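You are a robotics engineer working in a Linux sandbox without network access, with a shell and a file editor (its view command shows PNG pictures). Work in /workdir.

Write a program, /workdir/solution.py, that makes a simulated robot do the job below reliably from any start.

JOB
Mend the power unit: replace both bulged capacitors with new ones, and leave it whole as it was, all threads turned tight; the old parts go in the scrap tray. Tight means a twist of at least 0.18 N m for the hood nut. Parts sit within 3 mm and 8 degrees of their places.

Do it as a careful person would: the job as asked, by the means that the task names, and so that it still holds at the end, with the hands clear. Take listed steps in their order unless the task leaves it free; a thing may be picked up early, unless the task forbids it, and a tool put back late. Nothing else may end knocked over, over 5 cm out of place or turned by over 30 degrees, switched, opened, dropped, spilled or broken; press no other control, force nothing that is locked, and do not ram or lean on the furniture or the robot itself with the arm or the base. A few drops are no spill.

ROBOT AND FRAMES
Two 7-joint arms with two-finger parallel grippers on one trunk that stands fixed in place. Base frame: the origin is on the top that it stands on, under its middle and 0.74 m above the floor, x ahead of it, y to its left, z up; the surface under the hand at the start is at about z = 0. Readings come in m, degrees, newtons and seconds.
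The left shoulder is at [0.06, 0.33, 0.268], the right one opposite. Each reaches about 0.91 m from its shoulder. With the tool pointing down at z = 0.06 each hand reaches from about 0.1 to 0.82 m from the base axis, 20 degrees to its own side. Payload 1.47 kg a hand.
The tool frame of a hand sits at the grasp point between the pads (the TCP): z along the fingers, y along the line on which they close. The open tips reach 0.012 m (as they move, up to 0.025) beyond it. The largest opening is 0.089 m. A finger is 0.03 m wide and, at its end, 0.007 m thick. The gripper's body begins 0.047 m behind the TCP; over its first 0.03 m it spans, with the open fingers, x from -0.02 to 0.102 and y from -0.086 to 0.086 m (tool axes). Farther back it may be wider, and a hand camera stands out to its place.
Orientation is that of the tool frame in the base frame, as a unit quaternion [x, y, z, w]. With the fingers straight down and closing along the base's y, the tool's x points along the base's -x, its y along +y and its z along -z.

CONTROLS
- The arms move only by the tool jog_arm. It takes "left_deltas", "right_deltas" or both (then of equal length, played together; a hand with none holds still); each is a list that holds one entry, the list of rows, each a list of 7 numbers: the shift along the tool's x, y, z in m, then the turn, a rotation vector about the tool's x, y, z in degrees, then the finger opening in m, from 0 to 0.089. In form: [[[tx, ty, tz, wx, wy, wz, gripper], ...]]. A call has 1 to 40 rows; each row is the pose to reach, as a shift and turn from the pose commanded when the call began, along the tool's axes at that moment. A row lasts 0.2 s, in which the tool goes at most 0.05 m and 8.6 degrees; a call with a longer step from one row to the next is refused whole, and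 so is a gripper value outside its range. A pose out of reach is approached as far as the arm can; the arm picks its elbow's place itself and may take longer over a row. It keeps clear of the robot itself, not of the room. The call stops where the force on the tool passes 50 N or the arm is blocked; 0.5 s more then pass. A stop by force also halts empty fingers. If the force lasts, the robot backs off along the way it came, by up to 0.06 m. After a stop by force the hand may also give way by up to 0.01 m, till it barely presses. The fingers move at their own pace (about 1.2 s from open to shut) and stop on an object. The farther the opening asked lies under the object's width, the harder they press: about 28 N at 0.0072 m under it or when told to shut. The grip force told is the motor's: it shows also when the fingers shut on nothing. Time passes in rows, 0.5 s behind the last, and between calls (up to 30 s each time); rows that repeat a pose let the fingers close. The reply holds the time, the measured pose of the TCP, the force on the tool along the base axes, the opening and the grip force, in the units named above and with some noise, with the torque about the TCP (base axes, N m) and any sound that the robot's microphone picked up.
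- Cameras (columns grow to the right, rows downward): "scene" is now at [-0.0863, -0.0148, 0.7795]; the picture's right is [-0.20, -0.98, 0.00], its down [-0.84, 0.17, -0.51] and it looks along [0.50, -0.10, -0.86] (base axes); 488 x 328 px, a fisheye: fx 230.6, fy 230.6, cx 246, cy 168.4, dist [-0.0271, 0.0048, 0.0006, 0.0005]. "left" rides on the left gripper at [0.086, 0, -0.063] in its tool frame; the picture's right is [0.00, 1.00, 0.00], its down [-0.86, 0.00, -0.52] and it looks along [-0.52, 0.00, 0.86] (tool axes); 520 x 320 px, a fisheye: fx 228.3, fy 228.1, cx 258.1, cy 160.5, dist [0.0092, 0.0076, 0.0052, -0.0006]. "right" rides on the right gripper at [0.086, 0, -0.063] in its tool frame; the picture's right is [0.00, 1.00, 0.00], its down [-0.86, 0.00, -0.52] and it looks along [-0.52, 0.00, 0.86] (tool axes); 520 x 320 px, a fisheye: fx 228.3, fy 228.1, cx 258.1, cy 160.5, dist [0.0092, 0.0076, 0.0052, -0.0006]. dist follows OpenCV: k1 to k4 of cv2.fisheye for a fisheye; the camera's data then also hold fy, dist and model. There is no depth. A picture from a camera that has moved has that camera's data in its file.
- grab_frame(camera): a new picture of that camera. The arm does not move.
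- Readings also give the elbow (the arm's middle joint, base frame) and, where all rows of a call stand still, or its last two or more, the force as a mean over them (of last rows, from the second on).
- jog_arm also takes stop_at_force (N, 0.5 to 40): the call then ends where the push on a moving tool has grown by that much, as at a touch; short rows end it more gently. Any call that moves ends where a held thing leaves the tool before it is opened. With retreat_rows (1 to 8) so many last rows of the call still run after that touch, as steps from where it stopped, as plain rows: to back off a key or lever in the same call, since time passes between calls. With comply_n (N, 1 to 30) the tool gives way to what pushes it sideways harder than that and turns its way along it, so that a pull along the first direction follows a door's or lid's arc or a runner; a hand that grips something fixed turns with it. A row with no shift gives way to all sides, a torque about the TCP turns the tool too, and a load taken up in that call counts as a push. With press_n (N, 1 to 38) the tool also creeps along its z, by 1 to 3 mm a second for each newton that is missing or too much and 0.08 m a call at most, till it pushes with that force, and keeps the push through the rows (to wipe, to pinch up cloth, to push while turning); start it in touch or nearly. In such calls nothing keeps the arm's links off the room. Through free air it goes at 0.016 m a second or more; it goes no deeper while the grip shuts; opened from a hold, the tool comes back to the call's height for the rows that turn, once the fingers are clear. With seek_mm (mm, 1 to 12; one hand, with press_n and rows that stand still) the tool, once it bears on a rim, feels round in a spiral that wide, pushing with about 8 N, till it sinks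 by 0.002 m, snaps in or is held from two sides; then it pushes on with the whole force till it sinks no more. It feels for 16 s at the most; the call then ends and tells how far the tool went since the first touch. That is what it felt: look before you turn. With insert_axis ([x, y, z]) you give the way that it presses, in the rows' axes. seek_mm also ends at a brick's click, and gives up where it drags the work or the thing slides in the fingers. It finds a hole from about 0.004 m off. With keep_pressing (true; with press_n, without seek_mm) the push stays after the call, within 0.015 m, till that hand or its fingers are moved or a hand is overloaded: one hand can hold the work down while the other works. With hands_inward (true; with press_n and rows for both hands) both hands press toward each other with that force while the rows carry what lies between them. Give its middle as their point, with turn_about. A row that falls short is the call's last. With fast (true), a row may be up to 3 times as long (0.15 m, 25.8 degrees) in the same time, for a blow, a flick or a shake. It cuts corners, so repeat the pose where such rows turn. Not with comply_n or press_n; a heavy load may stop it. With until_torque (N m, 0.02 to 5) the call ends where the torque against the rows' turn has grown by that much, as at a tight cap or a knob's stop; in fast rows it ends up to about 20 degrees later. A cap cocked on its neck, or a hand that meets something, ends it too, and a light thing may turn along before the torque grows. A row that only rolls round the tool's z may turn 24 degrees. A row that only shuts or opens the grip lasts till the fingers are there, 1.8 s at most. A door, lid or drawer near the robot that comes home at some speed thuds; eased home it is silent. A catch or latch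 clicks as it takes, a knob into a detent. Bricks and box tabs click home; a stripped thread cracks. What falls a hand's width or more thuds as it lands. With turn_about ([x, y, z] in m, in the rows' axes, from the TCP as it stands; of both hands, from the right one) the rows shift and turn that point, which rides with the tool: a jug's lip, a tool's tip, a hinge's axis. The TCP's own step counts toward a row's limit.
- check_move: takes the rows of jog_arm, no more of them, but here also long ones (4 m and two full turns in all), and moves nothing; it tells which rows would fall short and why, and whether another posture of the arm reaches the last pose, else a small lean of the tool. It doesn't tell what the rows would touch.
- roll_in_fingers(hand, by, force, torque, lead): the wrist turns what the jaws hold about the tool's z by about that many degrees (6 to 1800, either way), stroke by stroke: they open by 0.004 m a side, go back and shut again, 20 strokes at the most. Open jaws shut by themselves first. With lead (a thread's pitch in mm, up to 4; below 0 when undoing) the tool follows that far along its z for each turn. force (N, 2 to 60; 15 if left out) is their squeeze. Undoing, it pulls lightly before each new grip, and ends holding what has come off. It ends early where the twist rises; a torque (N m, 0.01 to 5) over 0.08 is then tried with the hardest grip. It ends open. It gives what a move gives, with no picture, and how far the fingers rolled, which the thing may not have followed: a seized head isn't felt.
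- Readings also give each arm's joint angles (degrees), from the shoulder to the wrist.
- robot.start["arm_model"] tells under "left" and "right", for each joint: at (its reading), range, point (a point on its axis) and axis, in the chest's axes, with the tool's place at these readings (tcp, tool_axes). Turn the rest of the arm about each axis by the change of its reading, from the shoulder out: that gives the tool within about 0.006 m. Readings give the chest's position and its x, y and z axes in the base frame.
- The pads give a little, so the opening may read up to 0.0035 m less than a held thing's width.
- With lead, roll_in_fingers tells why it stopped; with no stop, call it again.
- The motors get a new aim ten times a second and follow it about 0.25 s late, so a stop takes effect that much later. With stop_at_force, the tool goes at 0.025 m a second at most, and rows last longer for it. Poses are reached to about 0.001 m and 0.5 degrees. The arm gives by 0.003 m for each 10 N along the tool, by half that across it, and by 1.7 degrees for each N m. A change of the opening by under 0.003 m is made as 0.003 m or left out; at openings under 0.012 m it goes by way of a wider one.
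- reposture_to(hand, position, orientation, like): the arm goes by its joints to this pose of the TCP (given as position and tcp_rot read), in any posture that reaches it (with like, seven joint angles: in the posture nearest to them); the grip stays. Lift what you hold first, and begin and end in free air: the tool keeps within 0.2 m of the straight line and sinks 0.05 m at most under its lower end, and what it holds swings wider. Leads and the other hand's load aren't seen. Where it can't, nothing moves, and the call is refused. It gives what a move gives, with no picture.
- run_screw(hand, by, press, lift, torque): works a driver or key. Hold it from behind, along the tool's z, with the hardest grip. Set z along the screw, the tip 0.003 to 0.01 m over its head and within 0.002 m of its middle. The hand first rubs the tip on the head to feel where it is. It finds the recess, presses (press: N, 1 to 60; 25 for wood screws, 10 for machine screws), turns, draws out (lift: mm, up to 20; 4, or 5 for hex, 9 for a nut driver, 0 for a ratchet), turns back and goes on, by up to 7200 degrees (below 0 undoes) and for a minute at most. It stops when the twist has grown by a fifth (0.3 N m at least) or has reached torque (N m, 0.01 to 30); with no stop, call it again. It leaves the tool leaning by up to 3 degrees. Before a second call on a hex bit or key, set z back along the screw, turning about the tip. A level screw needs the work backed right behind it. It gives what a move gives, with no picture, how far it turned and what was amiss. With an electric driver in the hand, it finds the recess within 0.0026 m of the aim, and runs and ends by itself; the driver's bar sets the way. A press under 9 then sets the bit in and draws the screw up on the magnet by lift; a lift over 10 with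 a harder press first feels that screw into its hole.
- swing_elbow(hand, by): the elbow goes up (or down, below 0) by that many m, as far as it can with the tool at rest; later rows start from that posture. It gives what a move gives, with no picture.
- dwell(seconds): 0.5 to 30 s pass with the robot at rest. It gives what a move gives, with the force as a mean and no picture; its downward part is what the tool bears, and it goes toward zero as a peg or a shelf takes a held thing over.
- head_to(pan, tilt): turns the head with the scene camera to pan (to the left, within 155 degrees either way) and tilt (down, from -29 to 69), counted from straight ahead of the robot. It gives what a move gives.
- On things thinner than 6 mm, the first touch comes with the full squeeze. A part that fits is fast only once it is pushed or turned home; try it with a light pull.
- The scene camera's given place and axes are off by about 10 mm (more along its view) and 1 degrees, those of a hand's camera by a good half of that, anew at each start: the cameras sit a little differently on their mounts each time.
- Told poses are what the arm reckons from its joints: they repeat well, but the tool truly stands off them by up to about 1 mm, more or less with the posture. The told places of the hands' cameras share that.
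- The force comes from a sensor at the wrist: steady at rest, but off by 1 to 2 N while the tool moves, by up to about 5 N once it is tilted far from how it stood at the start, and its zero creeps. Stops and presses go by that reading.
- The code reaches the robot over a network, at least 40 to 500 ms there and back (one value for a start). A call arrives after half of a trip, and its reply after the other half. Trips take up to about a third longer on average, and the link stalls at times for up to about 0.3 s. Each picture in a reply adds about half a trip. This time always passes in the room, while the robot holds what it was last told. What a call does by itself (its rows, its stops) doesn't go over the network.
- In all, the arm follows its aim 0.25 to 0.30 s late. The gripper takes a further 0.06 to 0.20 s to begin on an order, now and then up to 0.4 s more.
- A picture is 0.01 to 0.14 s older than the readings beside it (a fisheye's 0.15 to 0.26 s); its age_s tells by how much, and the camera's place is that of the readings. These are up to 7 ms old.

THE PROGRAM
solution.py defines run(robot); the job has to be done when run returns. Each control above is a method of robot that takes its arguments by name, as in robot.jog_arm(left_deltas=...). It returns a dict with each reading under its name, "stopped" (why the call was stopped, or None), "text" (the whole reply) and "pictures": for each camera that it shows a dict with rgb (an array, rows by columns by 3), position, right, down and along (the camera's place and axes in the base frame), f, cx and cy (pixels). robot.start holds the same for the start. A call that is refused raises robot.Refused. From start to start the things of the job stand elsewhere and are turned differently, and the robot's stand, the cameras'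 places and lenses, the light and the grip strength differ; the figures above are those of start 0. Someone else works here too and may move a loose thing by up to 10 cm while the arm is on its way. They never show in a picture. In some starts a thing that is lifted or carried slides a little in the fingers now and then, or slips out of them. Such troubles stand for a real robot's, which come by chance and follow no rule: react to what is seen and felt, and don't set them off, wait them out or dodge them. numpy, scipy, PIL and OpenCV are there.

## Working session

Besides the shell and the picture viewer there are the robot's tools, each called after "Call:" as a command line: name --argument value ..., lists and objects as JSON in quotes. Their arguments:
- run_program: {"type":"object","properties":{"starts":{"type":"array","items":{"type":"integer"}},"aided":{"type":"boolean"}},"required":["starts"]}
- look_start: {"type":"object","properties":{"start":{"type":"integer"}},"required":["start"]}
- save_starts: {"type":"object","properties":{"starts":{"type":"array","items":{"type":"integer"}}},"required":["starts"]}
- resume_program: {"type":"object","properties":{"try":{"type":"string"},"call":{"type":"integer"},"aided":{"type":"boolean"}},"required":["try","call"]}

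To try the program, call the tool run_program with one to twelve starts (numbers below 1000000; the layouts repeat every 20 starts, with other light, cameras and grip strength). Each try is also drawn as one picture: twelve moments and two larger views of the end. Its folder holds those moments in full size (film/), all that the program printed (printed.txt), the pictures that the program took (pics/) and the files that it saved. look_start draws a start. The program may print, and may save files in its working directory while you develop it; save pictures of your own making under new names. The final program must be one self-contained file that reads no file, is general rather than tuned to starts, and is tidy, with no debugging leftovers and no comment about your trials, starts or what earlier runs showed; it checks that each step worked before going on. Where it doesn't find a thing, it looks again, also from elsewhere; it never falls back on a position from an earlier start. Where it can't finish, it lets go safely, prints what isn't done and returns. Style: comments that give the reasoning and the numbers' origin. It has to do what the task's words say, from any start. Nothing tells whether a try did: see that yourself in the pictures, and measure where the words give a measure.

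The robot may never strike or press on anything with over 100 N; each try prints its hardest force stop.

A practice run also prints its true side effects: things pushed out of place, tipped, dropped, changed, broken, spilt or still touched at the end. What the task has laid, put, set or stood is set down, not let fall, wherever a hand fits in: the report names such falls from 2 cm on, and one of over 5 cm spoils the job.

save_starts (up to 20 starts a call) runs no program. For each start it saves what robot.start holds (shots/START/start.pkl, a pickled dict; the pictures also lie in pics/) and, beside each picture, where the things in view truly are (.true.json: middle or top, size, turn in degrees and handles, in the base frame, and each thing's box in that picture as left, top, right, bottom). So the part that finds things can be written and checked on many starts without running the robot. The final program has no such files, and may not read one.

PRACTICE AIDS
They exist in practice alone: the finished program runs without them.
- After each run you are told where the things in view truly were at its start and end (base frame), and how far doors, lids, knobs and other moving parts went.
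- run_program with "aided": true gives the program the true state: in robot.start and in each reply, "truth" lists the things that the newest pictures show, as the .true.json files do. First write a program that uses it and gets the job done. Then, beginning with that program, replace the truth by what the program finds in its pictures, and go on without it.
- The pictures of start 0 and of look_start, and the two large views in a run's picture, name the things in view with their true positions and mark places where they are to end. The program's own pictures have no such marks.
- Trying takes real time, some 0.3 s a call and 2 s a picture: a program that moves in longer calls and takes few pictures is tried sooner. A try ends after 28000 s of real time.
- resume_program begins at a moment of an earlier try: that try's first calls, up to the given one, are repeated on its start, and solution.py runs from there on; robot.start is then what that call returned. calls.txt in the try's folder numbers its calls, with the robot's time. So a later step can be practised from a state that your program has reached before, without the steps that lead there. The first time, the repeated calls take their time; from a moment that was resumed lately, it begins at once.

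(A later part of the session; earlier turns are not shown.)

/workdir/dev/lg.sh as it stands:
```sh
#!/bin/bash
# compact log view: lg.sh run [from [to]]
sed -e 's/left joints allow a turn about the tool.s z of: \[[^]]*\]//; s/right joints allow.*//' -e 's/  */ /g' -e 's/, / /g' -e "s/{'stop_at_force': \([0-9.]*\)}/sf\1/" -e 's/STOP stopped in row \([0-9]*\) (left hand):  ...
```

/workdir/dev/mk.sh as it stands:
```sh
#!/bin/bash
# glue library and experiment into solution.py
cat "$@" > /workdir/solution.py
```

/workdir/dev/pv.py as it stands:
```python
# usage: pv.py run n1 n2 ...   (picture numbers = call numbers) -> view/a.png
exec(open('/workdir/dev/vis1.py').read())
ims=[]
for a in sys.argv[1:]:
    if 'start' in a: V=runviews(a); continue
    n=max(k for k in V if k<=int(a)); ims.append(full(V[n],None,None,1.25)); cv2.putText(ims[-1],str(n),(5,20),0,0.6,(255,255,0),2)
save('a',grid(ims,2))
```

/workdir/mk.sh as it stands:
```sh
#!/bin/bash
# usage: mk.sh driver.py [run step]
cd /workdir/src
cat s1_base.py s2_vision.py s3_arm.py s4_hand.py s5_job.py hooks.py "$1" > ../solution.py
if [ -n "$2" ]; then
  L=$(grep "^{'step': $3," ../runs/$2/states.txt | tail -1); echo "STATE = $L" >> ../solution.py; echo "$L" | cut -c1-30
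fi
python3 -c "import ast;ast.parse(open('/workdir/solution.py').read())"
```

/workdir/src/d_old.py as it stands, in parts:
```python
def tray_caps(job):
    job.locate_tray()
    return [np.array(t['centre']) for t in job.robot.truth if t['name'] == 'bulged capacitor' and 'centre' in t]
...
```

Call:
run_program --starts '[221,120,141,121,157,130,122,161]' --aided true

```text
start 221: the program ran to its end; ended at 853 s after 404 calls; force stops 0; side effects: none; picture: runs/038_start221/film.png
truly, at the start (base frame, m): vented hood middle [0.399, 0.05, 0.062], turned -90.0 degrees; capacitor middle [0.269, -0.13, 0.02], turned -45.0 degrees; capacitor middle [0.319, -0.21, 0.041], turned -90.0 degrees; hood nut middle [0.399, 0.148, 0.083], turned -90.0 degrees; hood nut middle [0.399, -0.048, 0.083], turned -90.0 degrees; scrap top [0.397, -0.24, 0.012], turned -95.0 degrees; power unit leaflet middle [0.635, 0.05, 0.141], turned -90.0 degrees; power unit middle [0.399, 0.05, 0.05], turned -90.0 degrees; power job board middle [0.474, 0.05, 0.012], turned -90.0 degrees; scrap tray middle [0.397, -0.24, 0.02], turned -95.0 degrees
truly, at the end (base frame, m): vented hood middle [0.4, 0.051, 0.062], turned -90.0 degrees; hood nut middle [0.399, 0.148, 0.083], turned 52.0 degrees; hood nut middle [0.399, -0.048, 0.083], turned 59.0 degrees; bulged capacitor middle [0.382, -0.266, 0.024], turned 85.0 degrees; bulged capacitor middle [0.396, -0.212, 0.024], turned -92.0 degrees; scrap top [0.397, -0.24, 0.012], turned -95.0 degrees; power unit middle [0.399, 0.05, 0.05], turned -90.0 degrees; power job board middle [0.474, 0.05, 0.012], turned -90.0 degrees; power unit leaflet middle [0.635, 0.05, 0.141], turned -90.0 degrees; scrap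 tray middle [0.397, -0.24, 0.02], turned -95.0 degrees; pocket torch middle [0.085, -0.635, 0.048], turned -86.0 degrees; valve carton middle [0.015, -0.635, 0.038], turned -86.0 degrees; screen cloth middle [0.293, -0.736, 0.02], its own corners [[0.177, -0.691, 0.001], [0.224, -0.81, 0.001], [0.358, -0.753, 0.001], [0.304, -0.635, 0.001]], 20% lying open; caddy leaflet middle [0.529, -0.6, 0.133], turned -90.0 degrees
END ok 852.6 ['install cap: the capacitor is no longer where it was seen']

start 120: the program ran to its end; ended at 359 s after 143 calls; force stops 0; side effects: none; picture: runs/038_start120/film.png
truly, at the start (base frame, m): vented hood middle [0.399, 0.1, 0.062], turned -90.0 degrees; capacitor middle [0.278, -0.143, 0.02], turned 4.0 degrees; capacitor middle [0.319, -0.16, 0.041], turned -90.0 degrees; hood nut middle [0.399, 0.198, 0.083], turned -90.0 degrees; hood nut middle [0.399, 0.002, 0.083], turned -90.0 degrees; scrap top [0.405, -0.168, 0.012], turned 96.0 degrees; scrap tray middle [0.405, -0.168, 0.02], turned 96.0 degrees; power unit middle [0.399, 0.1, 0.05], turned -90.0 degrees; power job board middle [0.474, 0.1, 0.012], turned -90.0 degrees; power unit leaflet middle [0.635, 0.1, 0.141], turned -90.0 degrees; caddy leaflet middle [0.529, -0.55, 0.133], turned -90.0 degrees
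truly, at the end (base frame, m): clamp bar middle [0.395, 0.436, 0.012], turned 0.0 degrees; vented hood middle [0.394, 0.305, 0.043], turned 0.0 degrees; capacitor middle [0.278, -0.143, 0.02], turned 4.0 degrees; capacitor middle [0.399, 0.122, 0.043], turned -90.0 degrees; capacitor middle [0.319, -0.16, 0.041], turned -90.0 degrees; capacitor middle [0.399, 0.034, 0.043], turned -90.0 degrees; hood nut middle [0.345, 0.395, 0.015], turned -31.0 degrees; bulged capacitor middle [0.394, -0.196, 0.024], turned 92.0 degrees; bulged capacitor middle [0.4, -0.137, 0.024], turned 88.0 degrees; scrap top [0.405, -0.168, 0.012], turned 96.0 degrees; scrap tray middle [0.405, -0.168, 0.02], turned 96.0 degrees; power unit middle [0.399, 0.1, 0.05], turned -90.0 degrees; power job board middle [0.474, 0.1, 0.012], turned -90.0 degrees; power unit leaflet middle [0.635, 0.1, 0.141], turned -90.0 degrees; pocket torch middle [0.085, -0.585, 0.048], turned -86.0 degrees; screen cloth middle [0.293, -0.686, 0.02], its own corners [[0.177, -0.641, 0.001], [0.224, -0.76, 0.001], [0.358, -0.703, 0.001], [0.304, -0.585, 0.001]], 20% lying open
END AttributeError 'NoneType' object has no attribute 'local' 359.0 ["AttributeError: 'NoneType' object has no attribute 'local'"]

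start 141: the program ran to its end; ended at 387 s after 144 calls; force stops 0; side effects: none; picture: runs/038_start141/film.png
truly, at the start (base frame, m): vented hood middle [0.399, 0.05, 0.062], turned -90.0 degrees; capacitor middle [0.269, -0.13, 0.02], turned -45.0 degrees; capacitor middle [0.319, -0.21, 0.041], turned -90.0 degrees; hood nut middle [0.399, 0.148, 0.083], turned -90.0 degrees; hood nut middle [0.399, -0.048, 0.083], turned -90.0 degrees; scrap top [0.397, -0.24, 0.012], turned -95.0 degrees; scrap tray middle [0.397, -0.24, 0.02], turned -95.0 degrees; power unit middle [0.399, 0.05, 0.05], turned -90.0 degrees; power job board middle [0.474, 0.05, 0.012], turned -90.0 degrees; power unit leaflet middle [0.635, 0.05, 0.141], turned -90.0 degrees
truly, at the end (base frame, m): vented hood middle [0.394, 0.255, 0.043], turned 0.0 degrees; capacitor middle [0.269, -0.13, 0.02], turned -45.0 degrees; capacitor middle [0.399, 0.072, 0.043], turned -90.0 degrees; capacitor middle [0.319, -0.21, 0.041], turned -90.0 degrees; capacitor middle [0.399, -0.016, 0.043], turned -90.0 degrees; bulged capacitor middle [0.383, -0.265, 0.024], turned 84.0 degrees; bulged capacitor middle [0.39, -0.208, 0.024], turned 82.0 degrees; scrap top [0.397, -0.24, 0.012], turned -95.0 degrees; scrap tray middle [0.397, -0.24, 0.02], turned -95.0 degrees; power unit middle [0.399, 0.05, 0.05], turned -90.0 degrees; power job board middle [0.474, 0.05, 0.012], turned -90.0 degrees; pocket torch middle [0.085, -0.635, 0.048], turned -86.0 degrees; power unit leaflet middle [0.635, 0.05, 0.141], turned -90.0 degrees; valve carton middle [0.015, -0.635, 0.038], turned -86.0 degrees; screen cloth middle [0.293, -0.736, 0.02], its own corners [[0.177, -0.691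, 0.001], [0.224, -0.81, 0.001], [0.358, -0.753, 0.001], [0.304, -0.635, 0.001]], 20% lying open; caddy leaflet middle [0.529, -0.6, 0.133], turned -90.0 degrees
END AttributeError 'NoneType' object has no attribute 'local' 386.6 ["AttributeError: 'NoneType' object has no attribute 'local'"]

start 121: the program ran to its end; ended at 367 s after 142 calls; force stops 0; side effects: none; picture: runs/038_start121/film.png
truly, at the start (base frame, m): vented hood middle [0.399, 0.05, 0.062], turned -90.0 degrees; capacitor middle [0.269, -0.13, 0.02], turned -45.0 degrees; capacitor middle [0.319, -0.21, 0.041], turned -90.0 degrees; hood nut middle [0.399, 0.148, 0.083], turned -90.0 degrees; hood nut middle [0.399, -0.048, 0.083], turned -90.0 degrees; scrap top [0.397, -0.24, 0.012], turned -95.0 degrees; power unit middle [0.399, 0.05, 0.05], turned -90.0 degrees; scrap tray middle [0.397, -0.24, 0.02], turned -95.0 degrees; power unit leaflet middle [0.635, 0.05, 0.141], turned -90.0 degrees; power job board middle [0.474, 0.05, 0.012], turned -90.0 degrees; caddy leaflet middle [0.529, -0.6, 0.133], turned -90.0 degrees
truly, at the end (base frame, m): clamp bar middle [0.395, 0.386, 0.012], turned 0.0 degrees; vented hood middle [0.395, 0.254, 0.043], turned 0.0 degrees; capacitor middle [0.269, -0.13, 0.02], turned -45.0 degrees; capacitor middle [0.398, 0.072, 0.043], turned -90.0 degrees; capacitor middle [0.319, -0.21, 0.041], turned -90.0 degrees; capacitor middle [0.399, -0.016, 0.043], turned -90.0 degrees; bulged capacitor middle [0.381, -0.27, 0.024], turned -95.0 degrees; bulged capacitor middle [0.403, -0.208, 0.024], turned 78.0 degrees; scrap top [0.397, -0.24, 0.012], turned -95.0 degrees; scrap tray middle [0.397, -0.24, 0.02], turned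 -95.0 degrees; power unit middle [0.398, 0.05, 0.05], turned -90.0 degrees; power job board middle [0.474, 0.05, 0.012], turned -90.0 degrees; pocket torch middle [0.085, -0.635, 0.048], turned -86.0 degrees; power unit leaflet middle [0.635, 0.05, 0.141], turned -90.0 degrees; valve carton middle [0.015, -0.635, 0.038], turned -86.0 degrees; screen cloth middle [0.293, -0.736, 0.02], its own corners [[0.177, -0.691, 0.001], [0.224, -0.81, 0.001], [0.358, -0.753, 0.001], [0.304, -0.635, 0.001]], 20% lying open
END AttributeError 'NoneType' object has no attribute 'local' 366.0 ["AttributeError: 'NoneType' object has no attribute 'local'"]

start 157: the program ran to its end; ended at 344 s after 147 calls; force stops 0; side effects: none; picture: runs/038_start157/film.png
truly, at the start (base frame, m): vented hood middle [0.399, 0.05, 0.062], turned -90.0 degrees; capacitor middle [0.259, -0.091, 0.02], turned 6.0 degrees; capacitor middle [0.314, -0.277, 0.02], turned 139.0 degrees; hood nut middle [0.399, 0.148, 0.083], turned -90.0 degrees; hood nut middle [0.399, -0.048, 0.083], turned -90.0 degrees; scrap top [0.416, -0.238, 0.012], turned 81.0 degrees; scrap tray middle [0.416, -0.238, 0.02], turned 81.0 degrees; power unit middle [0.399, 0.05, 0.05], turned -90.0 degrees; power unit leaflet middle [0.635, 0.05, 0.141], turned -90.0 degrees; power job board middle [0.474, 0.05, 0.012], turned -90.0 degrees
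truly, at the end (base frame, m): clamp bar middle [0.396, 0.385, 0.012], turned 0.0 degrees; vented hood middle [0.394, 0.255, 0.043], turned 0.0 degrees; capacitor middle [0.259, -0.091, 0.02], turned 6.0 degrees; capacitor middle [0.399, 0.072, 0.043], turned -90.0 degrees; capacitor middle [0.314, -0.277, 0.02], turned 139.0 degrees; capacitor middle [0.399, -0.016, 0.043], turned -90.0 degrees; bulged capacitor middle [0.4, -0.262, 0.024], turned 79.0 degrees; bulged capacitor middle [0.416, -0.206, 0.024], turned 74.0 degrees; scrap top [0.416, -0.238, 0.012], turned 81.0 degrees; scrap tray middle [0.416, -0.238, 0.02], turned 81.0 degrees; power unit middle [0.399, 0.05, 0.05], turned -90.0 degrees; power job board middle [0.474, 0.05, 0.012], turned -90.0 degrees; pocket torch middle [0.085, -0.635, 0.048], turned -86.0 degrees; power unit leaflet middle [0.635, 0.05, 0.141], turned -90.0 degrees; valve carton middle [0.015, -0.635, 0.038], turned -86.0 degrees; screen cloth middle [0.293, -0.736, 0.02], its own corners [[0.177, -0.691, 0.001], [0.224, -0.81, 0.001], [0.358, -0.753, 0.001], [0.304, -0.635, 0.001]], 20% lying open
END AttributeError 'NoneType' object has no attribute 'local' 343.7 ["AttributeError: 'NoneType' object has no attribute 'local'"]

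start 130: the program ran to its end; ended at 336 s after 147 calls; force stops 0; side effects: none; picture: runs/038_start130/film.png
truly, at the start (base frame, m): vented hood middle [0.399, 0.1, 0.062], turned -90.0 degrees; capacitor middle [0.266, -0.068, 0.02], turned -110.0 degrees; capacitor middle [0.319, -0.16, 0.041], turned -90.0 degrees; hood nut middle [0.399, 0.198, 0.083], turned -90.0 degrees; hood nut middle [0.399, 0.002, 0.083], turned -90.0 degrees; scrap top [0.434, -0.135, 0.012], turned -90.0 degrees; power unit middle [0.399, 0.1, 0.05], turned -90.0 degrees; scrap tray middle [0.434, -0.135, 0.02], turned -90.0 degrees; power unit leaflet middle [0.635, 0.1, 0.141], turned -90.0 degrees; power job board middle [0.474, 0.1, 0.012], turned -90.0 degrees
truly, at the end (base frame, m): clamp bar middle [0.395, 0.436, 0.012], turned 0.0 degrees; vented hood middle [0.394, 0.305, 0.043], turned 0.0 degrees; capacitor middle [0.266, -0.068, 0.02], turned -110.0 degrees; capacitor middle [0.399, 0.122, 0.043], turned -90.0 degrees; capacitor middle [0.319, -0.16, 0.041], turned -90.0 degrees; capacitor middle [0.399, 0.034, 0.043], turned -90.0 degrees; bulged capacitor middle [0.421, -0.162, 0.024], turned 89.0 degrees; bulged capacitor middle [0.435, -0.106, 0.024], turned 89.0 degrees; scrap top [0.434, -0.135, 0.012], turned -90.0 degrees; scrap tray middle [0.434, -0.135, 0.02], turned -90.0 degrees; power unit middle [0.399, 0.1, 0.05], turned -90.0 degrees; power job board middle [0.474, 0.1, 0.012], turned -90.0 degrees; power unit leaflet middle [0.635, 0.1, 0.141], turned -90.0 degrees; pocket torch middle [0.085, -0.585, 0.048], turned -86.0 degrees; screen cloth middle [0.293, -0.686, 0.02], its own corners [[0.177, -0.641,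 0.001], [0.224, -0.76, 0.001], [0.358, -0.703, 0.001], [0.304, -0.585, 0.001]], 20% lying open; valve carton middle [0.015, -0.585, 0.038], turned -86.0 degrees
END AttributeError 'NoneType' object has no attribute 'local' 335.6 ["AttributeError: 'NoneType' object has no attribute 'local'"]

start 122: the program ran to its end; ended at 371 s after 146 calls; force stops 0; side effects: none; picture: runs/038_start122/film.png
truly, at the start (base frame, m): vented hood middle [0.399, 0.1, 0.062], turned -90.0 degrees; capacitor middle [0.244, -0.046, 0.02], turned 3.0 degrees; capacitor middle [0.373, -0.139, 0.02], turned -28.0 degrees; hood nut middle [0.399, 0.198, 0.083], turned -90.0 degrees; hood nut middle [0.399, 0.002, 0.083], turned -90.0 degrees; scrap top [0.325, -0.244, 0.012], turned -7.0 degrees; power unit leaflet middle [0.635, 0.1, 0.141], turned -90.0 degrees; scrap tray middle [0.325, -0.244, 0.02], turned -7.0 degrees; power unit middle [0.399, 0.1, 0.05], turned -90.0 degrees; power job board middle [0.474, 0.1, 0.012], turned -90.0 degrees
truly, at the end (base frame, m): clamp bar middle [0.395, 0.436, 0.012], turned 0.0 degrees; vented hood middle [0.394, 0.305, 0.043], turned 0.0 degrees; capacitor middle [0.244, -0.046, 0.02], turned 3.0 degrees; capacitor middle [0.398, 0.122, 0.043], turned -90.0 degrees; capacitor middle [0.373, -0.139, 0.02], turned -28.0 degrees; capacitor middle [0.399, 0.034, 0.043], turned -90.0 degrees; hood nut middle [0.345, 0.397, 0.015], turned 68.0 degrees; hood nut middle [0.444, 0.396, 0.015], turned 91.0 degrees; bulged capacitor middle [0.352, -0.236, 0.024], turned 174.0 degrees; bulged capacitor middle [0.3, -0.236, 0.024], turned -9.0 degrees; scrap top [0.325, -0.244, 0.012], turned -7.0 degrees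; scrap tray middle [0.325, -0.244, 0.02], turned -7.0 degrees; power unit middle [0.398, 0.1, 0.05], turned -90.0 degrees; power job board middle [0.474, 0.1, 0.012], turned -90.0 degrees; pocket torch middle [0.085, -0.585, 0.048], turned -86.0 degrees; screen cloth middle [0.293, -0.686, 0.02], its own corners [[0.177, -0.641, 0.001], [0.224, -0.76, 0.001], [0.358, -0.703, 0.001], [0.305, -0.585, 0.001]], 20% lying open
END AttributeError 'NoneType' object has no attribute 'local' 370.7 ["AttributeError: 'NoneType' object has no attribute 'local'"]

start 161: the program ran to its end; ended at 390 s after 149 calls; force stops 0; side effects: none; picture: runs/038_start161/film.png
truly, at the start (base frame, m): vented hood middle [0.399, 0.05, 0.062], turned -90.0 degrees; capacitor middle [0.269, -0.13, 0.02], turned -45.0 degrees; capacitor middle [0.319, -0.21, 0.041], turned -90.0 degrees; hood nut middle [0.399, 0.148, 0.083], turned -90.0 degrees; hood nut middle [0.399, -0.048, 0.083], turned -90.0 degrees; scrap top [0.397, -0.24, 0.012], turned -95.0 degrees; power unit middle [0.399, 0.05, 0.05], turned -90.0 degrees; power unit leaflet middle [0.635, 0.05, 0.141], turned -90.0 degrees; power job board middle [0.474, 0.05, 0.012], turned -90.0 degrees; scrap tray middle [0.397, -0.24, 0.02], turned -95.0 degrees
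truly, at the end (base frame, m): vented hood middle [0.393, 0.255, 0.043], turned 0.0 degrees; capacitor middle [0.269, -0.13, 0.02], turned -45.0 degrees; capacitor middle [0.398, 0.072, 0.043], turned -90.0 degrees; capacitor middle [0.319, -0.21, 0.041], turned -90.0 degrees; capacitor middle [0.399, -0.016, 0.043], turned -90.0 degrees; bulged capacitor middle [0.384, -0.265, 0.024], turned 84.0 degrees; bulged capacitor middle [0.389, -0.209, 0.024], turned 85.0 degrees; scrap top [0.397, -0.24, 0.012], turned -95.0 degrees; scrap tray middle [0.397, -0.24, 0.02], turned -95.0 degrees; power unit middle [0.398, 0.05, 0.05], turned -90.0 degrees; power job board middle [0.474, 0.05, 0.012], turned -90.0 degrees; pocket torch middle [0.085, -0.635, 0.048], turned -86.0 degrees; power unit leaflet middle [0.635, 0.05, 0.141], turned -90.0 degrees; valve carton middle [0.015, -0.635, 0.038], turned -86.0 degrees; screen cloth middle [0.293, -0.736, 0.02], its own corners [[0.177, -0.691, 0.001], [0.224, -0.81, 0.001], [0.358, -0.753, 0.001], [0.304, -0.635, 0.001]], 20% lying open; caddy leaflet middle [0.529, -0.6, 0.133], turned -90.0 degrees
END AttributeError 'NoneType' object has no attribute 'local' 388.8 ["AttributeError: 'NoneType' object has no attribute 'local'"]
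```

```bash
cd /workdir; tail -16 runs/038_start120/log.txt | cut -c1-150; grep -n "^== \|no longer" runs/038_start221/log.txt | sed -n 9,14p; W=200 dev/lg.sh 038_start221 138 235 | grep -v "^ \["
```

```text
    caps = [measure(job, p) for p in tray_caps(job)]
            ~~~~~~~^^^^^^^^
  File "solution.py", line 2383, in measure
    cap = job.cap_in(views, p, 0.02).pose
          ~~~~~~~~~~^^^^^^^^^^^^^^^^
  File "solution.py", line 1800, in cap_in
    floors += [HOLDER_Z] * over(point, holder_blocks(self.holder), 0.012)
                           ~~~~^^^^^^^^^^^^^^^^^^^^^^^^^^^^^^^^^^^^^^^^^^
  File "solution.py", line 870, in over
    return bool(clearance(np.array([at_height(point, 0)]), blocks) < margin)
                ~~~~~~~~~^^^^^^^^^^^^^^^^^^^^^^^^^^^^^^^^^^^^^^^^^
  File "solution.py", line 862, in clearance
    local = block.top.local(points)
            ^^^^^^^^^^^^^^^
AttributeError: 'NoneType' object has no attribute 'local'
END AttributeError 'NoneType' object has no attribute 'local' 359.0
153:== 8 scrap bulged capacitor 2 300.8
178:== 9 fit new capacitor 1 334.2
224:== 10 fit new capacitor 2 393.0
251:install cap: the capacitor is no longer where it was seen
338:== 11 put the clamp bar back 532.9
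370:== 12 put the hood back 568.5
* locate tray 0.97 [ 397.8 -240.28 32. ] -4.50 [0. 0. 1.]
* locate holder 0.77 [ 319.88 -175.98 24. ] -0.0666 [-0. -0. 1.]
* guesses ((0.94 115 [ 319. -210. 46.] False) (0.71 73 [ 267. -133. 20.] False) (0.48 11 [ 290. -157. 31.] False) (0.46 5 [ 333. -227. 28.] None))
* cap 0.84 [ 319.76 -210.92 45.14] [-0.01 0. 1. ] -36.87 False
* standing 0.85 [ 319.53 -210.65 44. ] -90.30 -90.00
* held 0.84 [ 0.14 0.36 22.5 ] -179.28 was [ 0.02 0. 22.5 ] -179.82 free 0.83 [ 0.02 0.02 22.46] [0.16 0.68] 
* held 0.97 [ 0.18 0.26 22.5 ] -179.96 was [ 0.14 0.36 22.5 ] -179.28 free 0.97 [ 0.17 0.34 22.48] [-0.14 -0.11] 
* unit 0.76 [-0.12 0.19 0. ] 0.0391
* touch [-0.11 -0.58 7.9 ] [-0.1 -0.3 0.6]
* pushed [-0.31 -0.38 -0.1 ] [-1.2 -0.8 16.7]
* eased [-0.31 0.02 0. ] [ 1.9 -1.4 2.4]
* new 0.64 [0.27 0.23 0.09] -92.16 [-1.58 0.09]
== 10 fit new capacitor 2 393.0
* sight 0.81 [ 0.41 -0.06 0. ] -0.01423
* locate tray 0.97 [ 397.86 -240.36 32. ] -4.42 [ 0. -0. 1.]
* locate holder 0.98 [ 319.76 -175.65 24. ] 0.01738 [0. 0. 1.]
* guesses ((0.80 95 [ 399. -212. 14.] False) (0.70 69 [ 267. -132. 20.] False) (0.49 11 [ 289. -154. 27.] False))
* free 0.82 [ 267.46 -133. 20.94] [0.71 0.71 0.05]
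* pins (0.04754 0.65)
* cap 0.82 [ 267.22 -133.12 20.5 ] [-0.71 -0.71 0. ] -44.91 False
* top 0
* room True 0.003 0 0.037
* pregrasp 0.01446 [ 0.53 -0.42 0. ]
install cap: the capacitor is no longer where it was seen
* sight 0.80 [-0.24 0.26 0. ] -0.01435
* locate tray 0.97 [ 397.59 -240.19 32. ] -4.51 [-0. 0. 1.]
* locate holder 0.98 [ 319.58 -175.48 24. ] -0.006738 [ 0. -0. 1.]
* guesses ((0.90 56 [242. -35. 18.] False) (0.49 22 [ 354. -196. 18.] None) (0.55 14 [ 325. -136. 28.] None) (0.45 10 [ 327. -214. 28.] None) (0.48 9 [352. -84. 21.] False) (0.47 8 [394. -83. 21.] Fal
* free 0.47 [361.85 -65.7 19.12] [ 1. -0.05 -0.02]
* pins (0.04395 0.07939)
* cap 0.47 [362.01 -66.03 20.5 ] [-1. 0.05 -0. ] -92.85 True
* free 0.90 [242.46 -35.78 19.69] [0.51 0.86 0.03]
* pins (0.02675 0.72)
* cap 0.90 [242.43 -36.03 20.5 ] [-0.51 -0.86 0. ] 149.30 False
* top 0
* room True 0.003 0 0.037
* pregrasp 0.86 [-0.03 0.51 -0. ]
* locate holder 0.98 [ 319.57 -175.69 24. ] -0.12 [-0. 0. 1.]
* holes (0.98 0.97)
* stood 150.00 0.0004606 0
* standing 0.66 [ 320.05 -210.46 44. ] -155.88 -159.00
* held 0.97 [ 0.87 0.31 21.1 ] -179.95 was [ 0.25 0. 21.1 ] 180.00 free 0.97 [ 0.25 0.02 21.61] [0.03 0.7 ] 
```

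```bash
cd /workdir; sed -i 's/^def tray_caps(job):/def tray_caps(job):\n    job.locate_holder()/' src/d_old.py; ./mk.sh d_old.py
```

```text
(no output)
```

Call:
run_program --starts '[120,141,121,157,130,122,161]' --aided true

```text
start 120: the program ran to its end; ended at 603 s after 272 calls; force stops 0; side effects: none; picture: runs/039_start120/film.png
truly, at the start (base frame, m): vented hood middle [0.399, 0.1, 0.062], turned -90.0 degrees; capacitor middle [0.278, -0.143, 0.02], turned 4.0 degrees; capacitor middle [0.319, -0.16, 0.041], turned -90.0 degrees; hood nut middle [0.399, 0.198, 0.083], turned -90.0 degrees; hood nut middle [0.399, 0.002, 0.083], turned -90.0 degrees; scrap top [0.405, -0.168, 0.012], turned 96.0 degrees; scrap tray middle [0.405, -0.168, 0.02], turned 96.0 degrees; power unit middle [0.399, 0.1, 0.05], turned -90.0 degrees; power job board middle [0.474, 0.1, 0.012], turned -90.0 degrees; power unit leaflet middle [0.635, 0.1, 0.141], turned -90.0 degrees; caddy leaflet middle [0.529, -0.55, 0.133], turned -90.0 degrees
truly, at the end (base frame, m): clamp bar middle [0.395, 0.435, 0.012], turned 0.0 degrees; vented hood middle [0.394, 0.305, 0.043], turned 0.0 degrees; capacitor middle [0.399, 0.166, 0.043], turned -90.0 degrees; capacitor middle [0.399, 0.122, 0.043], turned -90.0 degrees; capacitor middle [0.399, 0.078, 0.043], turned -90.0 degrees; capacitor middle [0.399, 0.034, 0.043], turned -90.0 degrees; hood nut middle [0.344, 0.395, 0.015], turned 63.0 degrees; hood nut middle [0.445, 0.395, 0.015], turned 90.0 degrees; bulged capacitor middle [0.393, -0.197, 0.024], turned 94.0 degrees; bulged capacitor middle [0.411, -0.147, 0.024], turned 89.0 degrees; scrap top [0.405, -0.168, 0.012], turned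 96.0 degrees; power unit middle [0.399, 0.1, 0.05], turned -90.0 degrees; power job board middle [0.474, 0.1, 0.012], turned -90.0 degrees; power unit leaflet middle [0.635, 0.1, 0.141], turned -90.0 degrees; scrap tray middle [0.405, -0.168, 0.02], turned 96.0 degrees; pocket torch middle [0.085, -0.585, 0.048], turned -86.0 degrees
END ok 602.7 []

start 141: the program ran to its end; ended at 619 s after 253 calls; force stops 0; side effects: none; picture: runs/039_start141/film.png
truly, at the start (base frame, m): vented hood middle [0.399, 0.05, 0.062], turned -90.0 degrees; capacitor middle [0.269, -0.13, 0.02], turned -45.0 degrees; capacitor middle [0.319, -0.21, 0.041], turned -90.0 degrees; hood nut middle [0.399, 0.148, 0.083], turned -90.0 degrees; hood nut middle [0.399, -0.048, 0.083], turned -90.0 degrees; scrap top [0.397, -0.24, 0.012], turned -95.0 degrees; scrap tray middle [0.397, -0.24, 0.02], turned -95.0 degrees; power unit middle [0.399, 0.05, 0.05], turned -90.0 degrees; power job board middle [0.474, 0.05, 0.012], turned -90.0 degrees; power unit leaflet middle [0.635, 0.05, 0.141], turned -90.0 degrees
truly, at the end (base frame, m): clamp bar middle [0.394, 0.385, 0.012], turned 0.0 degrees; vented hood middle [0.394, 0.255, 0.043], turned 0.0 degrees; capacitor middle [0.398, 0.116, 0.043], turned -90.0 degrees; capacitor middle [0.398, 0.072, 0.043], turned -90.0 degrees; capacitor middle [0.398, 0.028, 0.043], turned -90.0 degrees; capacitor middle [0.399, -0.016, 0.043], turned -90.0 degrees; bulged capacitor middle [0.382, -0.27, 0.024], turned -95.0 degrees; bulged capacitor middle [0.4, -0.217, 0.024], turned 84.0 degrees; scrap top [0.397, -0.24, 0.012], turned -95.0 degrees; power unit middle [0.398, 0.05, 0.05], turned -90.0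 degrees; power job board middle [0.474, 0.05, 0.012], turned -90.0 degrees; power unit leaflet middle [0.635, 0.05, 0.141], turned -90.0 degrees; scrap tray middle [0.397, -0.24, 0.02], turned -95.0 degrees; pocket torch middle [0.085, -0.635, 0.048], turned -86.0 degrees; valve carton middle [0.015, -0.635, 0.038], turned -86.0 degrees; screen cloth middle [0.293, -0.736, 0.02], its own corners [[0.177, -0.691, 0.001], [0.224, -0.81, 0.001], [0.358, -0.753, 0.001], [0.304, -0.635, 0.001]], 20% lying open
END ok 618.1 []

start 121: the program ran to its end; ended at 677 s after 293 calls; force stops 0; side effects: none; picture: runs/039_start121/film.png
truly, at the start (base frame, m): vented hood middle [0.399, 0.05, 0.062], turned -90.0 degrees; capacitor middle [0.269, -0.13, 0.02], turned -45.0 degrees; capacitor middle [0.319, -0.21, 0.041], turned -90.0 degrees; hood nut middle [0.399, 0.148, 0.083], turned -90.0 degrees; hood nut middle [0.399, -0.048, 0.083], turned -90.0 degrees; scrap top [0.397, -0.24, 0.012], turned -95.0 degrees; power unit middle [0.399, 0.05, 0.05], turned -90.0 degrees; scrap tray middle [0.397, -0.24, 0.02], turned -95.0 degrees; power unit leaflet middle [0.635, 0.05, 0.141], turned -90.0 degrees; power job board middle [0.474, 0.05, 0.012], turned -90.0 degrees; caddy leaflet middle [0.529, -0.6, 0.133], turned -90.0 degrees
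truly, at the end (base frame, m): clamp bar middle [0.395, 0.385, 0.012], turned 0.0 degrees; vented hood middle [0.394, 0.254, 0.043], turned 0.0 degrees; capacitor middle [0.399, 0.116, 0.043], turned -90.0 degrees; capacitor middle [0.399, 0.072, 0.043], turned -90.0 degrees; capacitor middle [0.399, 0.028, 0.043], turned -90.0 degrees; capacitor middle [0.399, -0.016, 0.043], turned -90.0 degrees; bulged capacitor middle [0.391, -0.268, 0.024], turned -95.0 degrees; bulged capacitor middle [0.396, -0.214, 0.024], turned -91.0 degrees; scrap top [0.397, -0.24, 0.012], turned -95.0 degrees; power unit middle [0.399, 0.05, 0.05], turned -90.0 degrees; power job board middle [0.474, 0.05, 0.012], turned -90.0 degrees; power unit leaflet middle [0.635, 0.05, 0.141], turned -90.0 degrees; scrap tray middle [0.397, -0.24, 0.02], turned -95.0 degrees; pocket torch middle [0.085, -0.635, 0.048], turned -86.0 degrees; valve carton middle [0.015, -0.635, 0.038], turned -86.0 degrees; screen cloth middle [0.293, -0.736, 0.02], its own corners [[0.177, -0.691, 0.001], [0.224, -0.81, 0.001], [0.358, -0.753, 0.001], [0.304, -0.635, 0.001]], 20% lying open
END ok 676.5 []

start 157: the program ran to its end; ended at 801 s after 387 calls; force stops 0; side effects: none; picture: runs/039_start157/film.png
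truly, at the start (base frame, m): vented hood middle [0.399, 0.05, 0.062], turned -90.0 degrees; capacitor middle [0.259, -0.091, 0.02], turned 6.0 degrees; capacitor middle [0.314, -0.277, 0.02], turned 139.0 degrees; hood nut middle [0.399, 0.148, 0.083], turned -90.0 degrees; hood nut middle [0.399, -0.048, 0.083], turned -90.0 degrees; scrap top [0.416, -0.238, 0.012], turned 81.0 degrees; scrap tray middle [0.416, -0.238, 0.02], turned 81.0 degrees; power unit middle [0.399, 0.05, 0.05], turned -90.0 degrees; power unit leaflet middle [0.635, 0.05, 0.141], turned -90.0 degrees; power job board middle [0.474, 0.05, 0.012], turned -90.0 degrees
truly, at the end (base frame, m): clamp bar middle [0.395, 0.386, 0.012], turned 0.0 degrees; vented hood middle [0.394, 0.254, 0.043], turned 0.0 degrees; capacitor middle [0.399, 0.028, 0.043], turned -90.0 degrees; capacitor middle [0.399, 0.072, 0.043], turned -90.0 degrees; capacitor middle [0.399, 0.116, 0.043], turned -90.0 degrees; capacitor middle [0.399, -0.016, 0.043], turned -90.0 degrees; bulged capacitor middle [0.405, -0.265, 0.024], turned -101.0 degrees; bulged capacitor middle [0.415, -0.209, 0.024], turned -99.0 degrees; scrap top [0.416, -0.238, 0.012], turned 81.0 degrees; power unit middle [0.399, 0.05, 0.05], turned -90.0 degrees; power job board middle [0.474, 0.05, 0.012], turned -90.0 degrees; power unit leaflet middle [0.635, 0.05, 0.141], turned -90.0 degrees; scrap tray middle [0.416, -0.238, 0.02], turned 81.0 degrees; pocket torch middle [0.085, -0.635, 0.048], turned -86.0 degrees; valve carton middle [0.015, -0.635, 0.038], turned -86.0 degrees; screen cloth middle [0.293, -0.736, 0.02], its own corners [[0.177, -0.691, 0.001], [0.224, -0.81, 0.001], [0.358, -0.753, 0.001], [0.304, -0.635, 0.001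]], 20% lying open
END ok 800.8 ['remove cap: the part slipped out of the fingers']

start 130: the program ran to its end; ended at 2207 s after 912 calls; force stops 0; side effects: none; picture: runs/039_start130/film.png
truly, at the start (base frame, m): vented hood middle [0.399, 0.1, 0.062], turned -90.0 degrees; capacitor middle [0.266, -0.068, 0.02], turned -110.0 degrees; capacitor middle [0.319, -0.16, 0.041], turned -90.0 degrees; hood nut middle [0.399, 0.198, 0.083], turned -90.0 degrees; hood nut middle [0.399, 0.002, 0.083], turned -90.0 degrees; scrap top [0.434, -0.135, 0.012], turned -90.0 degrees; power unit middle [0.399, 0.1, 0.05], turned -90.0 degrees; scrap tray middle [0.434, -0.135, 0.02], turned -90.0 degrees; power unit leaflet middle [0.635, 0.1, 0.141], turned -90.0 degrees; power job board middle [0.474, 0.1, 0.012], turned -90.0 degrees
truly, at the end (base frame, m): clamp bar middle [0.394, 0.436, 0.012], turned 0.0 degrees; vented hood middle [0.394, 0.305, 0.043], turned 0.0 degrees; capacitor middle [0.266, -0.067, 0.02], turned -110.0 degrees; capacitor middle [0.398, 0.122, 0.043], turned -90.0 degrees; capacitor middle [0.319, -0.16, 0.041], turned -90.0 degrees; capacitor middle [0.399, 0.034, 0.043], turned -90.0 degrees; hood nut middle [0.344, 0.396, 0.015], turned 62.0 degrees; hood nut middle [0.443, 0.396, 0.015], turned 91.0 degrees; bulged capacitor middle [0.42, -0.166, 0.024], turned -90.0 degrees; bulged capacitor middle [0.436, -0.103, 0.024], turned 84.0 degrees; scrap top [0.434, -0.135, 0.012], turned -90.0 degrees; pocket torch middle [0.085, -0.585, 0.048], turned -86.0 degrees; screen cloth middle [0.293, -0.686, 0.02], its own corners [[0.177, -0.641, 0.001], [0.224, -0.76, 0.001], [0.358, -0.703, 0.001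], [0.304, -0.585, 0.001]], 20% lying open; valve carton middle [0.015, -0.585, 0.038], turned -86.0 degrees; caddy leaflet middle [0.529, -0.55, 0.133], turned -90.0 degrees; power unit middle [0.398, 0.1, 0.05], turned -90.0 degrees
END AssertionError time cap 2207.2 ['remove cap: no such capacitor is to be found', 'remove cap: no such capacitor is to be found', 'remove cap: no such capacitor is to be found', 'AssertionError: time cap']

start 122: the program ran to its end; ended at 2202 s after 859 calls; force stops 1, the hardest at 50 N; side effects: none; picture: runs/039_start122/film.png
truly, at the start (base frame, m): vented hood middle [0.399, 0.1, 0.062], turned -90.0 degrees; capacitor middle [0.244, -0.046, 0.02], turned 3.0 degrees; capacitor middle [0.373, -0.139, 0.02], turned -28.0 degrees; hood nut middle [0.399, 0.198, 0.083], turned -90.0 degrees; hood nut middle [0.399, 0.002, 0.083], turned -90.0 degrees; scrap top [0.325, -0.244, 0.012], turned -7.0 degrees; power unit leaflet middle [0.635, 0.1, 0.141], turned -90.0 degrees; scrap tray middle [0.325, -0.244, 0.02], turned -7.0 degrees; power unit middle [0.399, 0.1, 0.05], turned -90.0 degrees; power job board middle [0.474, 0.1, 0.012], turned -90.0 degrees
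truly, at the end (base frame, m): clamp bar middle [0.395, 0.437, 0.012], turned 0.0 degrees; vented hood middle [0.395, 0.305, 0.043], turned 0.0 degrees; capacitor middle [0.398, 0.078, 0.043], turned -90.0 degrees; capacitor middle [0.398, 0.122, 0.043], turned -90.0 degrees; capacitor middle [0.271, -0.23, 0.024], turned -90.0 degrees; capacitor middle [0.398, 0.034, 0.043], turned -90.0 degrees; hood nut middle [0.344, 0.396, 0.015], turned 68.0 degrees; bulged capacitor middle [0.318, -0.237, 0.024], turned 166.0 degrees; bulged capacitor middle [0.254, -0.193, 0.024], turned 165.0 degrees; scrap top [0.294, -0.226, 0.012], turned -15.0 degrees; scrap tray middle [0.294, -0.226, 0.02], turned -15.0 degrees; pocket torch middle [0.085, -0.585, 0.048], turned -86.0 degrees; screen cloth middle [0.293, -0.686, 0.02], its own corners [[0.177, -0.641, 0.001], [0.224, -0.76, 0.001], [0.358, -0.703, 0.001], [0.305, -0.585, 0.001]], 20% lying open; valve carton middle [0.015, -0.585, 0.038], turned -86.0 degrees; power unit middle [0.398, 0.1, 0.05], turned -90.0 degrees; power job board middle [0.474, 0.1, 0.012], turned -90.0 degrees
END AssertionError time cap 2201.5 ['install cap: the hand was stopped on its way', 'install cap: no spare capacitor could be stood up', 'install cap: no spare capacitor could be stood up', 'AssertionError: time cap']

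start 161: the program ran to its end; ended at 1821 s after 702 calls; force stops 0; side effects: none; picture: runs/039_start161/film.png
truly, at the start (base frame, m): vented hood middle [0.399, 0.05, 0.062], turned -90.0 degrees; capacitor middle [0.269, -0.13, 0.02], turned -45.0 degrees; capacitor middle [0.319, -0.21, 0.041], turned -90.0 degrees; hood nut middle [0.399, 0.148, 0.083], turned -90.0 degrees; hood nut middle [0.399, -0.048, 0.083], turned -90.0 degrees; scrap top [0.397, -0.24, 0.012], turned -95.0 degrees; power unit middle [0.399, 0.05, 0.05], turned -90.0 degrees; power unit leaflet middle [0.635, 0.05, 0.141], turned -90.0 degrees; power job board middle [0.474, 0.05, 0.012], turned -90.0 degrees; scrap tray middle [0.397, -0.24, 0.02], turned -95.0 degrees
truly, at the end (base frame, m): clamp bar middle [0.395, 0.386, 0.012], turned 0.0 degrees; vented hood middle [0.395, 0.255, 0.043], turned 0.0 degrees; capacitor middle [0.399, 0.028, 0.043], turned -90.0 degrees; capacitor middle [0.399, 0.072, 0.043], turned -90.0 degrees; capacitor middle [0.422, -0.276, 0.033], turned -7.0 degrees; capacitor middle [0.399, -0.016, 0.043], turned -90.0 degrees; bulged capacitor middle [0.382, -0.262, 0.024], turned 75.0 degrees; bulged capacitor middle [0.402, -0.212, 0.024], turned -93.0 degrees; scrap top [0.397, -0.24, 0.012], turned -95.0 degrees; power unit middle [0.399, 0.05, 0.05], turned -90.0 degrees; power job board middle [0.474, 0.05, 0.012], turned -90.0 degrees; power unit leaflet middle [0.635, 0.05, 0.141], turned -90.0 degrees; pocket torch middle [0.085, -0.635, 0.048], turned -86.0 degrees; valve carton middle [0.015, -0.635, 0.038], turned -86.0 degrees; screen cloth middle [0.293, -0.736, 0.02], its own corners [[0.177,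 -0.691, 0.001], [0.224, -0.81, 0.001], [0.358, -0.753, 0.001], [0.304, -0.635, 0.001]], 20% lying open; caddy leaflet middle [0.529, -0.6, 0.133], turned -90.0 degrees
END Trouble something is in the way 1820.5 ['install cap: the fingers met something on the way down', 'install cap: something is in the way', 'install cap: something is in the way', 'install cap: something is in the way', 'install cap: something is in the way', 'install cap: something is in the way']
```

```bash
cd /workdir; for s in 120 141 121 157 130 122 161; do echo "## $s"; grep -h "MEASURE\|MODE\|TOOK\|^\* top\|^\* room\|^[a-z]" runs/039_start$s/log.txt | head -14 | cut -c1-120; done
```

```text
## 120
* MEASURE True 0.44 [-1.   -0.07 -0.  ] 0.99
* MEASURE True 0.57 [-1.    0.01 -0.  ] 0.99
== MODE 0
* room True 0.0003662 0 0.034
* room False 0.001888 0 0.034
* top 0
* room True -0.002367 0 0.034
* room False -0.0045 0 0.037
* top 0
* room True 0.003 0 0.034
## 141
* MEASURE True 0.77 [-1.    0.09 -0.  ] 0.98
* MEASURE True 0.79 [-1.    0.09  0.  ] 0.99
== MODE 0
* room True 0.0001815 2.842e-14 0.029
* room False 0.0002931 2.842e-14 0.029
* top 0
* room True 0.003 0 0.037
## 121
* MEASURE True 0.51 [-0.99  0.1   0.  ] 1.00
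* MEASURE True 0.47 [-1.    0.03 -0.  ] 0.98
== MODE 1
* room False 0.003 0 0.034
* TOOK True
* room False 0.003 0 0.037
* top 0
* room True 0.003 0 0.037
## 157
remove cap: the part slipped out of the fingers
* MEASURE True 0.76 [ 0.99 -0.16 -0.  ] 0.60
* MEASURE True 0 [-0.96  0.17 -0.24] 0.96
== MODE 1
* room False 0.003 0 0.034
* TOOK True
* room False 0.003 0 0.037
* top 0
* room True 0.003 -11.23 0.034
* room False 0.003 1.421e-14 0.037
* top 0
* room True 0.003 0 0.037
* top 0
* room True 0.003 0 0.037
## 130
* MEASURE True 0.57 [-1.   -0.01 -0.  ] 0.97
* MEASURE True 0.62 [-1.    0.06 -0.  ] 0.99
== MODE 1
* room False 1.187e-05 -2.842e-14 0.034
* TOOK False
* top 0
* top 0
* top 0
* top 0
* top 0
* top 0
* top 0
* top 0
* top 0
## 122
* MEASURE True 0.92 [0.11 0.99 0.  ] 0.99
* MEASURE True 0 [-0.04  0.97 -0.24] 0.84
== MODE 2
* top 0
* room True 0.002332 0 0.034
* top 0
* room True 0.003 0 0.037
* top 0.08333
* room True -0.001803 0 0.029
* room False -0.001502 0 0.034
* top 0
* top 0
* top 0
* top 0
## 161
* MEASURE True 0 [-0.94  0.28 -0.21] 0.97
* MEASURE True 0 [-0.97  0.09 -0.23] 0.95
== MODE 2
* top 0
* room True 0.003 0 0.037
* top 0
* top 0
* top 0
* room True 0.003 0 0.037
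install cap: the fingers met something on the way down
* top 0
* top 0
* top 0
* top 0
```

```bash
cd /workdir; W=170 dev/lg.sh 039_start161 140 160 | grep -v "^ \["; grep -n "MEASURE" -B4 runs/039_start161/log.txt | grep -o "\[[0-9]*\] t=[0-9.]* pic"; grep "MEASURE" -B8 runs/039_start157/log.txt | grep -o "\[[0-9]*\] t=[0-9.]* pic"; grep -n "STOP\|^[a-z]" runs/039_start122/log.txt | grep -v "changed by as much\|twist\|torque" | cut -c1-330 | head
```

```text
* locate tray 0.98 [ 396.38 -240.03 32. ] -4.75 [0. 0. 1.]
* free 0.77 [ 382.59 -261.34 23.31] [-0.94 0.28 -0.21]
* pins (1.13 0)
* MEASURE True 0 [-0.94 0.28 -0.21] 0.97
* free 0.74 [ 401.72 -212.18 24.57] [ 0.97 -0.09 0.23]
* pins (0.04603 0.77)
* MEASURE True 0 [-0.97 0.09 -0.23] 0.95
== MODE 2
* locate tray 0.98 [ 396.62 -240.24 32. ] -4.72 [-0. -0. 1.]
* locate holder 0.81 [ 318.89 -175.26 24. ] -0.23 [0. 0. 1.]
* guesses ((0.93 114 [ 318. -210. 46.] False) (0.83 98 [ 267. -132. 21.] False) (0.52 15 [ 289. -153. 28.] False))
[148] t=390.0 pic
[154] t=407.0 pic
[178] t=395.0 pic
[180] t=398.6 pic
[182] t=403.6 pic
[184] t=405.4 pic
[186] t=408.9 pic
[188] t=414.2 pic
660:  [449] t=1116.5 l13  p=[324.8 695.2 129.6] yaw=-186.5 lean=0.8 F=[-0.7, -5.4, 2.3] Tz=0.03 w=0.0107 q=[-37   3 -18 131   1  44 -62] STOP stopped in row 5 (left hand): the force on the tool passed its limit at 50 N (the readings left joints allow a turn about the tool's z of: [110.0, -240.0] stops so far: 1, the hardest at 5
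661:install cap: the hand was stopped on its way
980:install cap: no spare capacitor could be stood up
1281:install cap: no spare capacitor could be stood up
```

```bash
cd /workdir; python3 dev/pv.py 039_start161 144 146 148 150 152 154; W=190 dev/lg.sh 039_start122 425 452; ls runs/039_start122/film
```

```text
 [425] t=1060.0 l14 p=[321.5 332.3 124.6] yaw=-180.3 F=[0.1 0.2 1.2] Tz=0.0 w=0.0115 
 [427] t=1064.1 l14 p=[369.6 379.5 125.6] yaw=89.9 F=[0.2 -0.1 1.1] Tz=0.0 w=0.0115 
* free 0.57 [385.46 312.4 14.26] [1. 0. 0.]
* pins (0.04119 0.07628)
* cap 0.57 [385.49 311.87 20.5 ] [-1. -0. -0.] -89.98 False
 [429] t=1069.6 l14 p=[286.2 372.8 125.2] yaw=-180.2 F=[0.3 0.0 1.2] Tz=-0.01 w=0.0115 
 [431] t=1073.6 l14 p=[304.8 417.8 125.3] yaw=89.8 F=[0.1 0.1 1.4] Tz=0.0 w=0.0115 
* free 0.41 [311.55 340.32 20.14] [-0. 1. -0.01]
* pins (0.36 0.06451)
* cap 0.41 [311.6 340.41 20.5 ] [-0. 1. 0.] 0.008087 False
 [433] t=1077.2 l5 p=[379.9 442.4 159.8] yaw=89.8 F=[0.2 0.1 0.9] Tz=-0.01 w=0.0115 
* guesses ((0.81 90 [493. 335. 12.] False) (0.74 83 [457. 335. 23.] False) (0.69 76 [308. 335. 26.] False) (0.62 68 [339. 335. 33.] False) (0.70 56 [351. 389. 49.] None) (0.62 40 [430. 387. 
 [435] t=1085.7 l13 p=[289.8 336.4 124.6] yaw=-180.3 F=[0.1 0.1 1.0] Tz=0.0 w=0.0115 
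 [437] t=1089.7 l14 p=[307.5 385.9 125.4] yaw=89.8 F=[0.3 0.0 1.0] Tz=0.01 w=0.0115 
* free 0.51 [317.22 338.26 18.42] [0. 1. 0.02]
* pins (0.85 1.12)
* cap 0.51 [317.21 338.23 20.5 ] [-0. -1. -0.] -0.06892 False
 [439] t=1095.2 l14 p=[407.1 335.1 125.1] yaw=-180.3 F=[0.0 0.1 1.2] Tz=0.0 w=0.0115 
 [441] t=1099.1 l14 p=[457.3 384.8 124.8] yaw=89.7 F=[0.1 0.1 1.2] Tz=0.0 w=0.0115 
* free 0.70 [461.81 338.72 25.64] [-0. 1. -0.02]
* pins (0.42 1.24)
* cap 0.70 [462.5 339.18 20.5 ] [ 0. -1. 0.] 0.21 False
 [443] t=1103.8 l10 p=[224.9 590. 161.2] yaw=-249.1 lean=-0.3 F=[0.1 0.0 1.0] Tz=-0.01 w=0.0115 
 [444] t=1105.0 l2 p=[223.8 590.5 159.7] yaw=-249.2 F=[-0.1 0.0 0.9] Tz=0.0 w=0.0115 
* guesses ((0.66 24 [374. 701. 25.] None))
 [446] t=1113.2 l12 p=[326.2 692.5 125. ] yaw=-171.3 F=[0.8 -3.9 2.3] Tz=-0.02 w=0.0111 
 [447] t=1114.4 l2 p=[325.9 692.2 125.4] yaw=-171.2 F=[2.7 -5.4 2.9] Tz=-0.14 w=0.0107 
 [449] t=1116.5 l13 p=[324.8 695.2 129.6] yaw=-186.5 lean=0.8 F=[-0.7 -5.4 2.3] Tz=0.03 w=0.0107 STOP stopped in row 5 (left hand): the force on the tool passed its limit at 50 N (the readin
install cap: the hand was stopped on its way
 [450] t=1120.5 l16 p=[330.1 72.8 144.2] yaw=84.5 lean=-0.6 F=[0.2 0.0 0.8] Tz=-0.01 w=0.0107 stops so far: 1 the hardest at 50 N
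* sight 0.74 [ 0.49 -0.25 -0. ] 0.03415
 [452] t=1123.6 l9 p=[ 325.1 -225.2 135.3] yaw=90.0 F=[0.1 0.1 1.0] Tz=-0.01 w=0.0107 stops so far: 1 the hardest at 50 N
* locate tray 0.99 [ 324.3 -244.6 32. ] 83.90 [0. 0. 1.]
00_0s.png
01_54s.png
02_113s.png
03_201s.png
04_312s.png
05_485s.png
06_787s.png
07_976s.png
08_1205s.png
09_1495s.png
10_1846s.png
11_2202s.png
```

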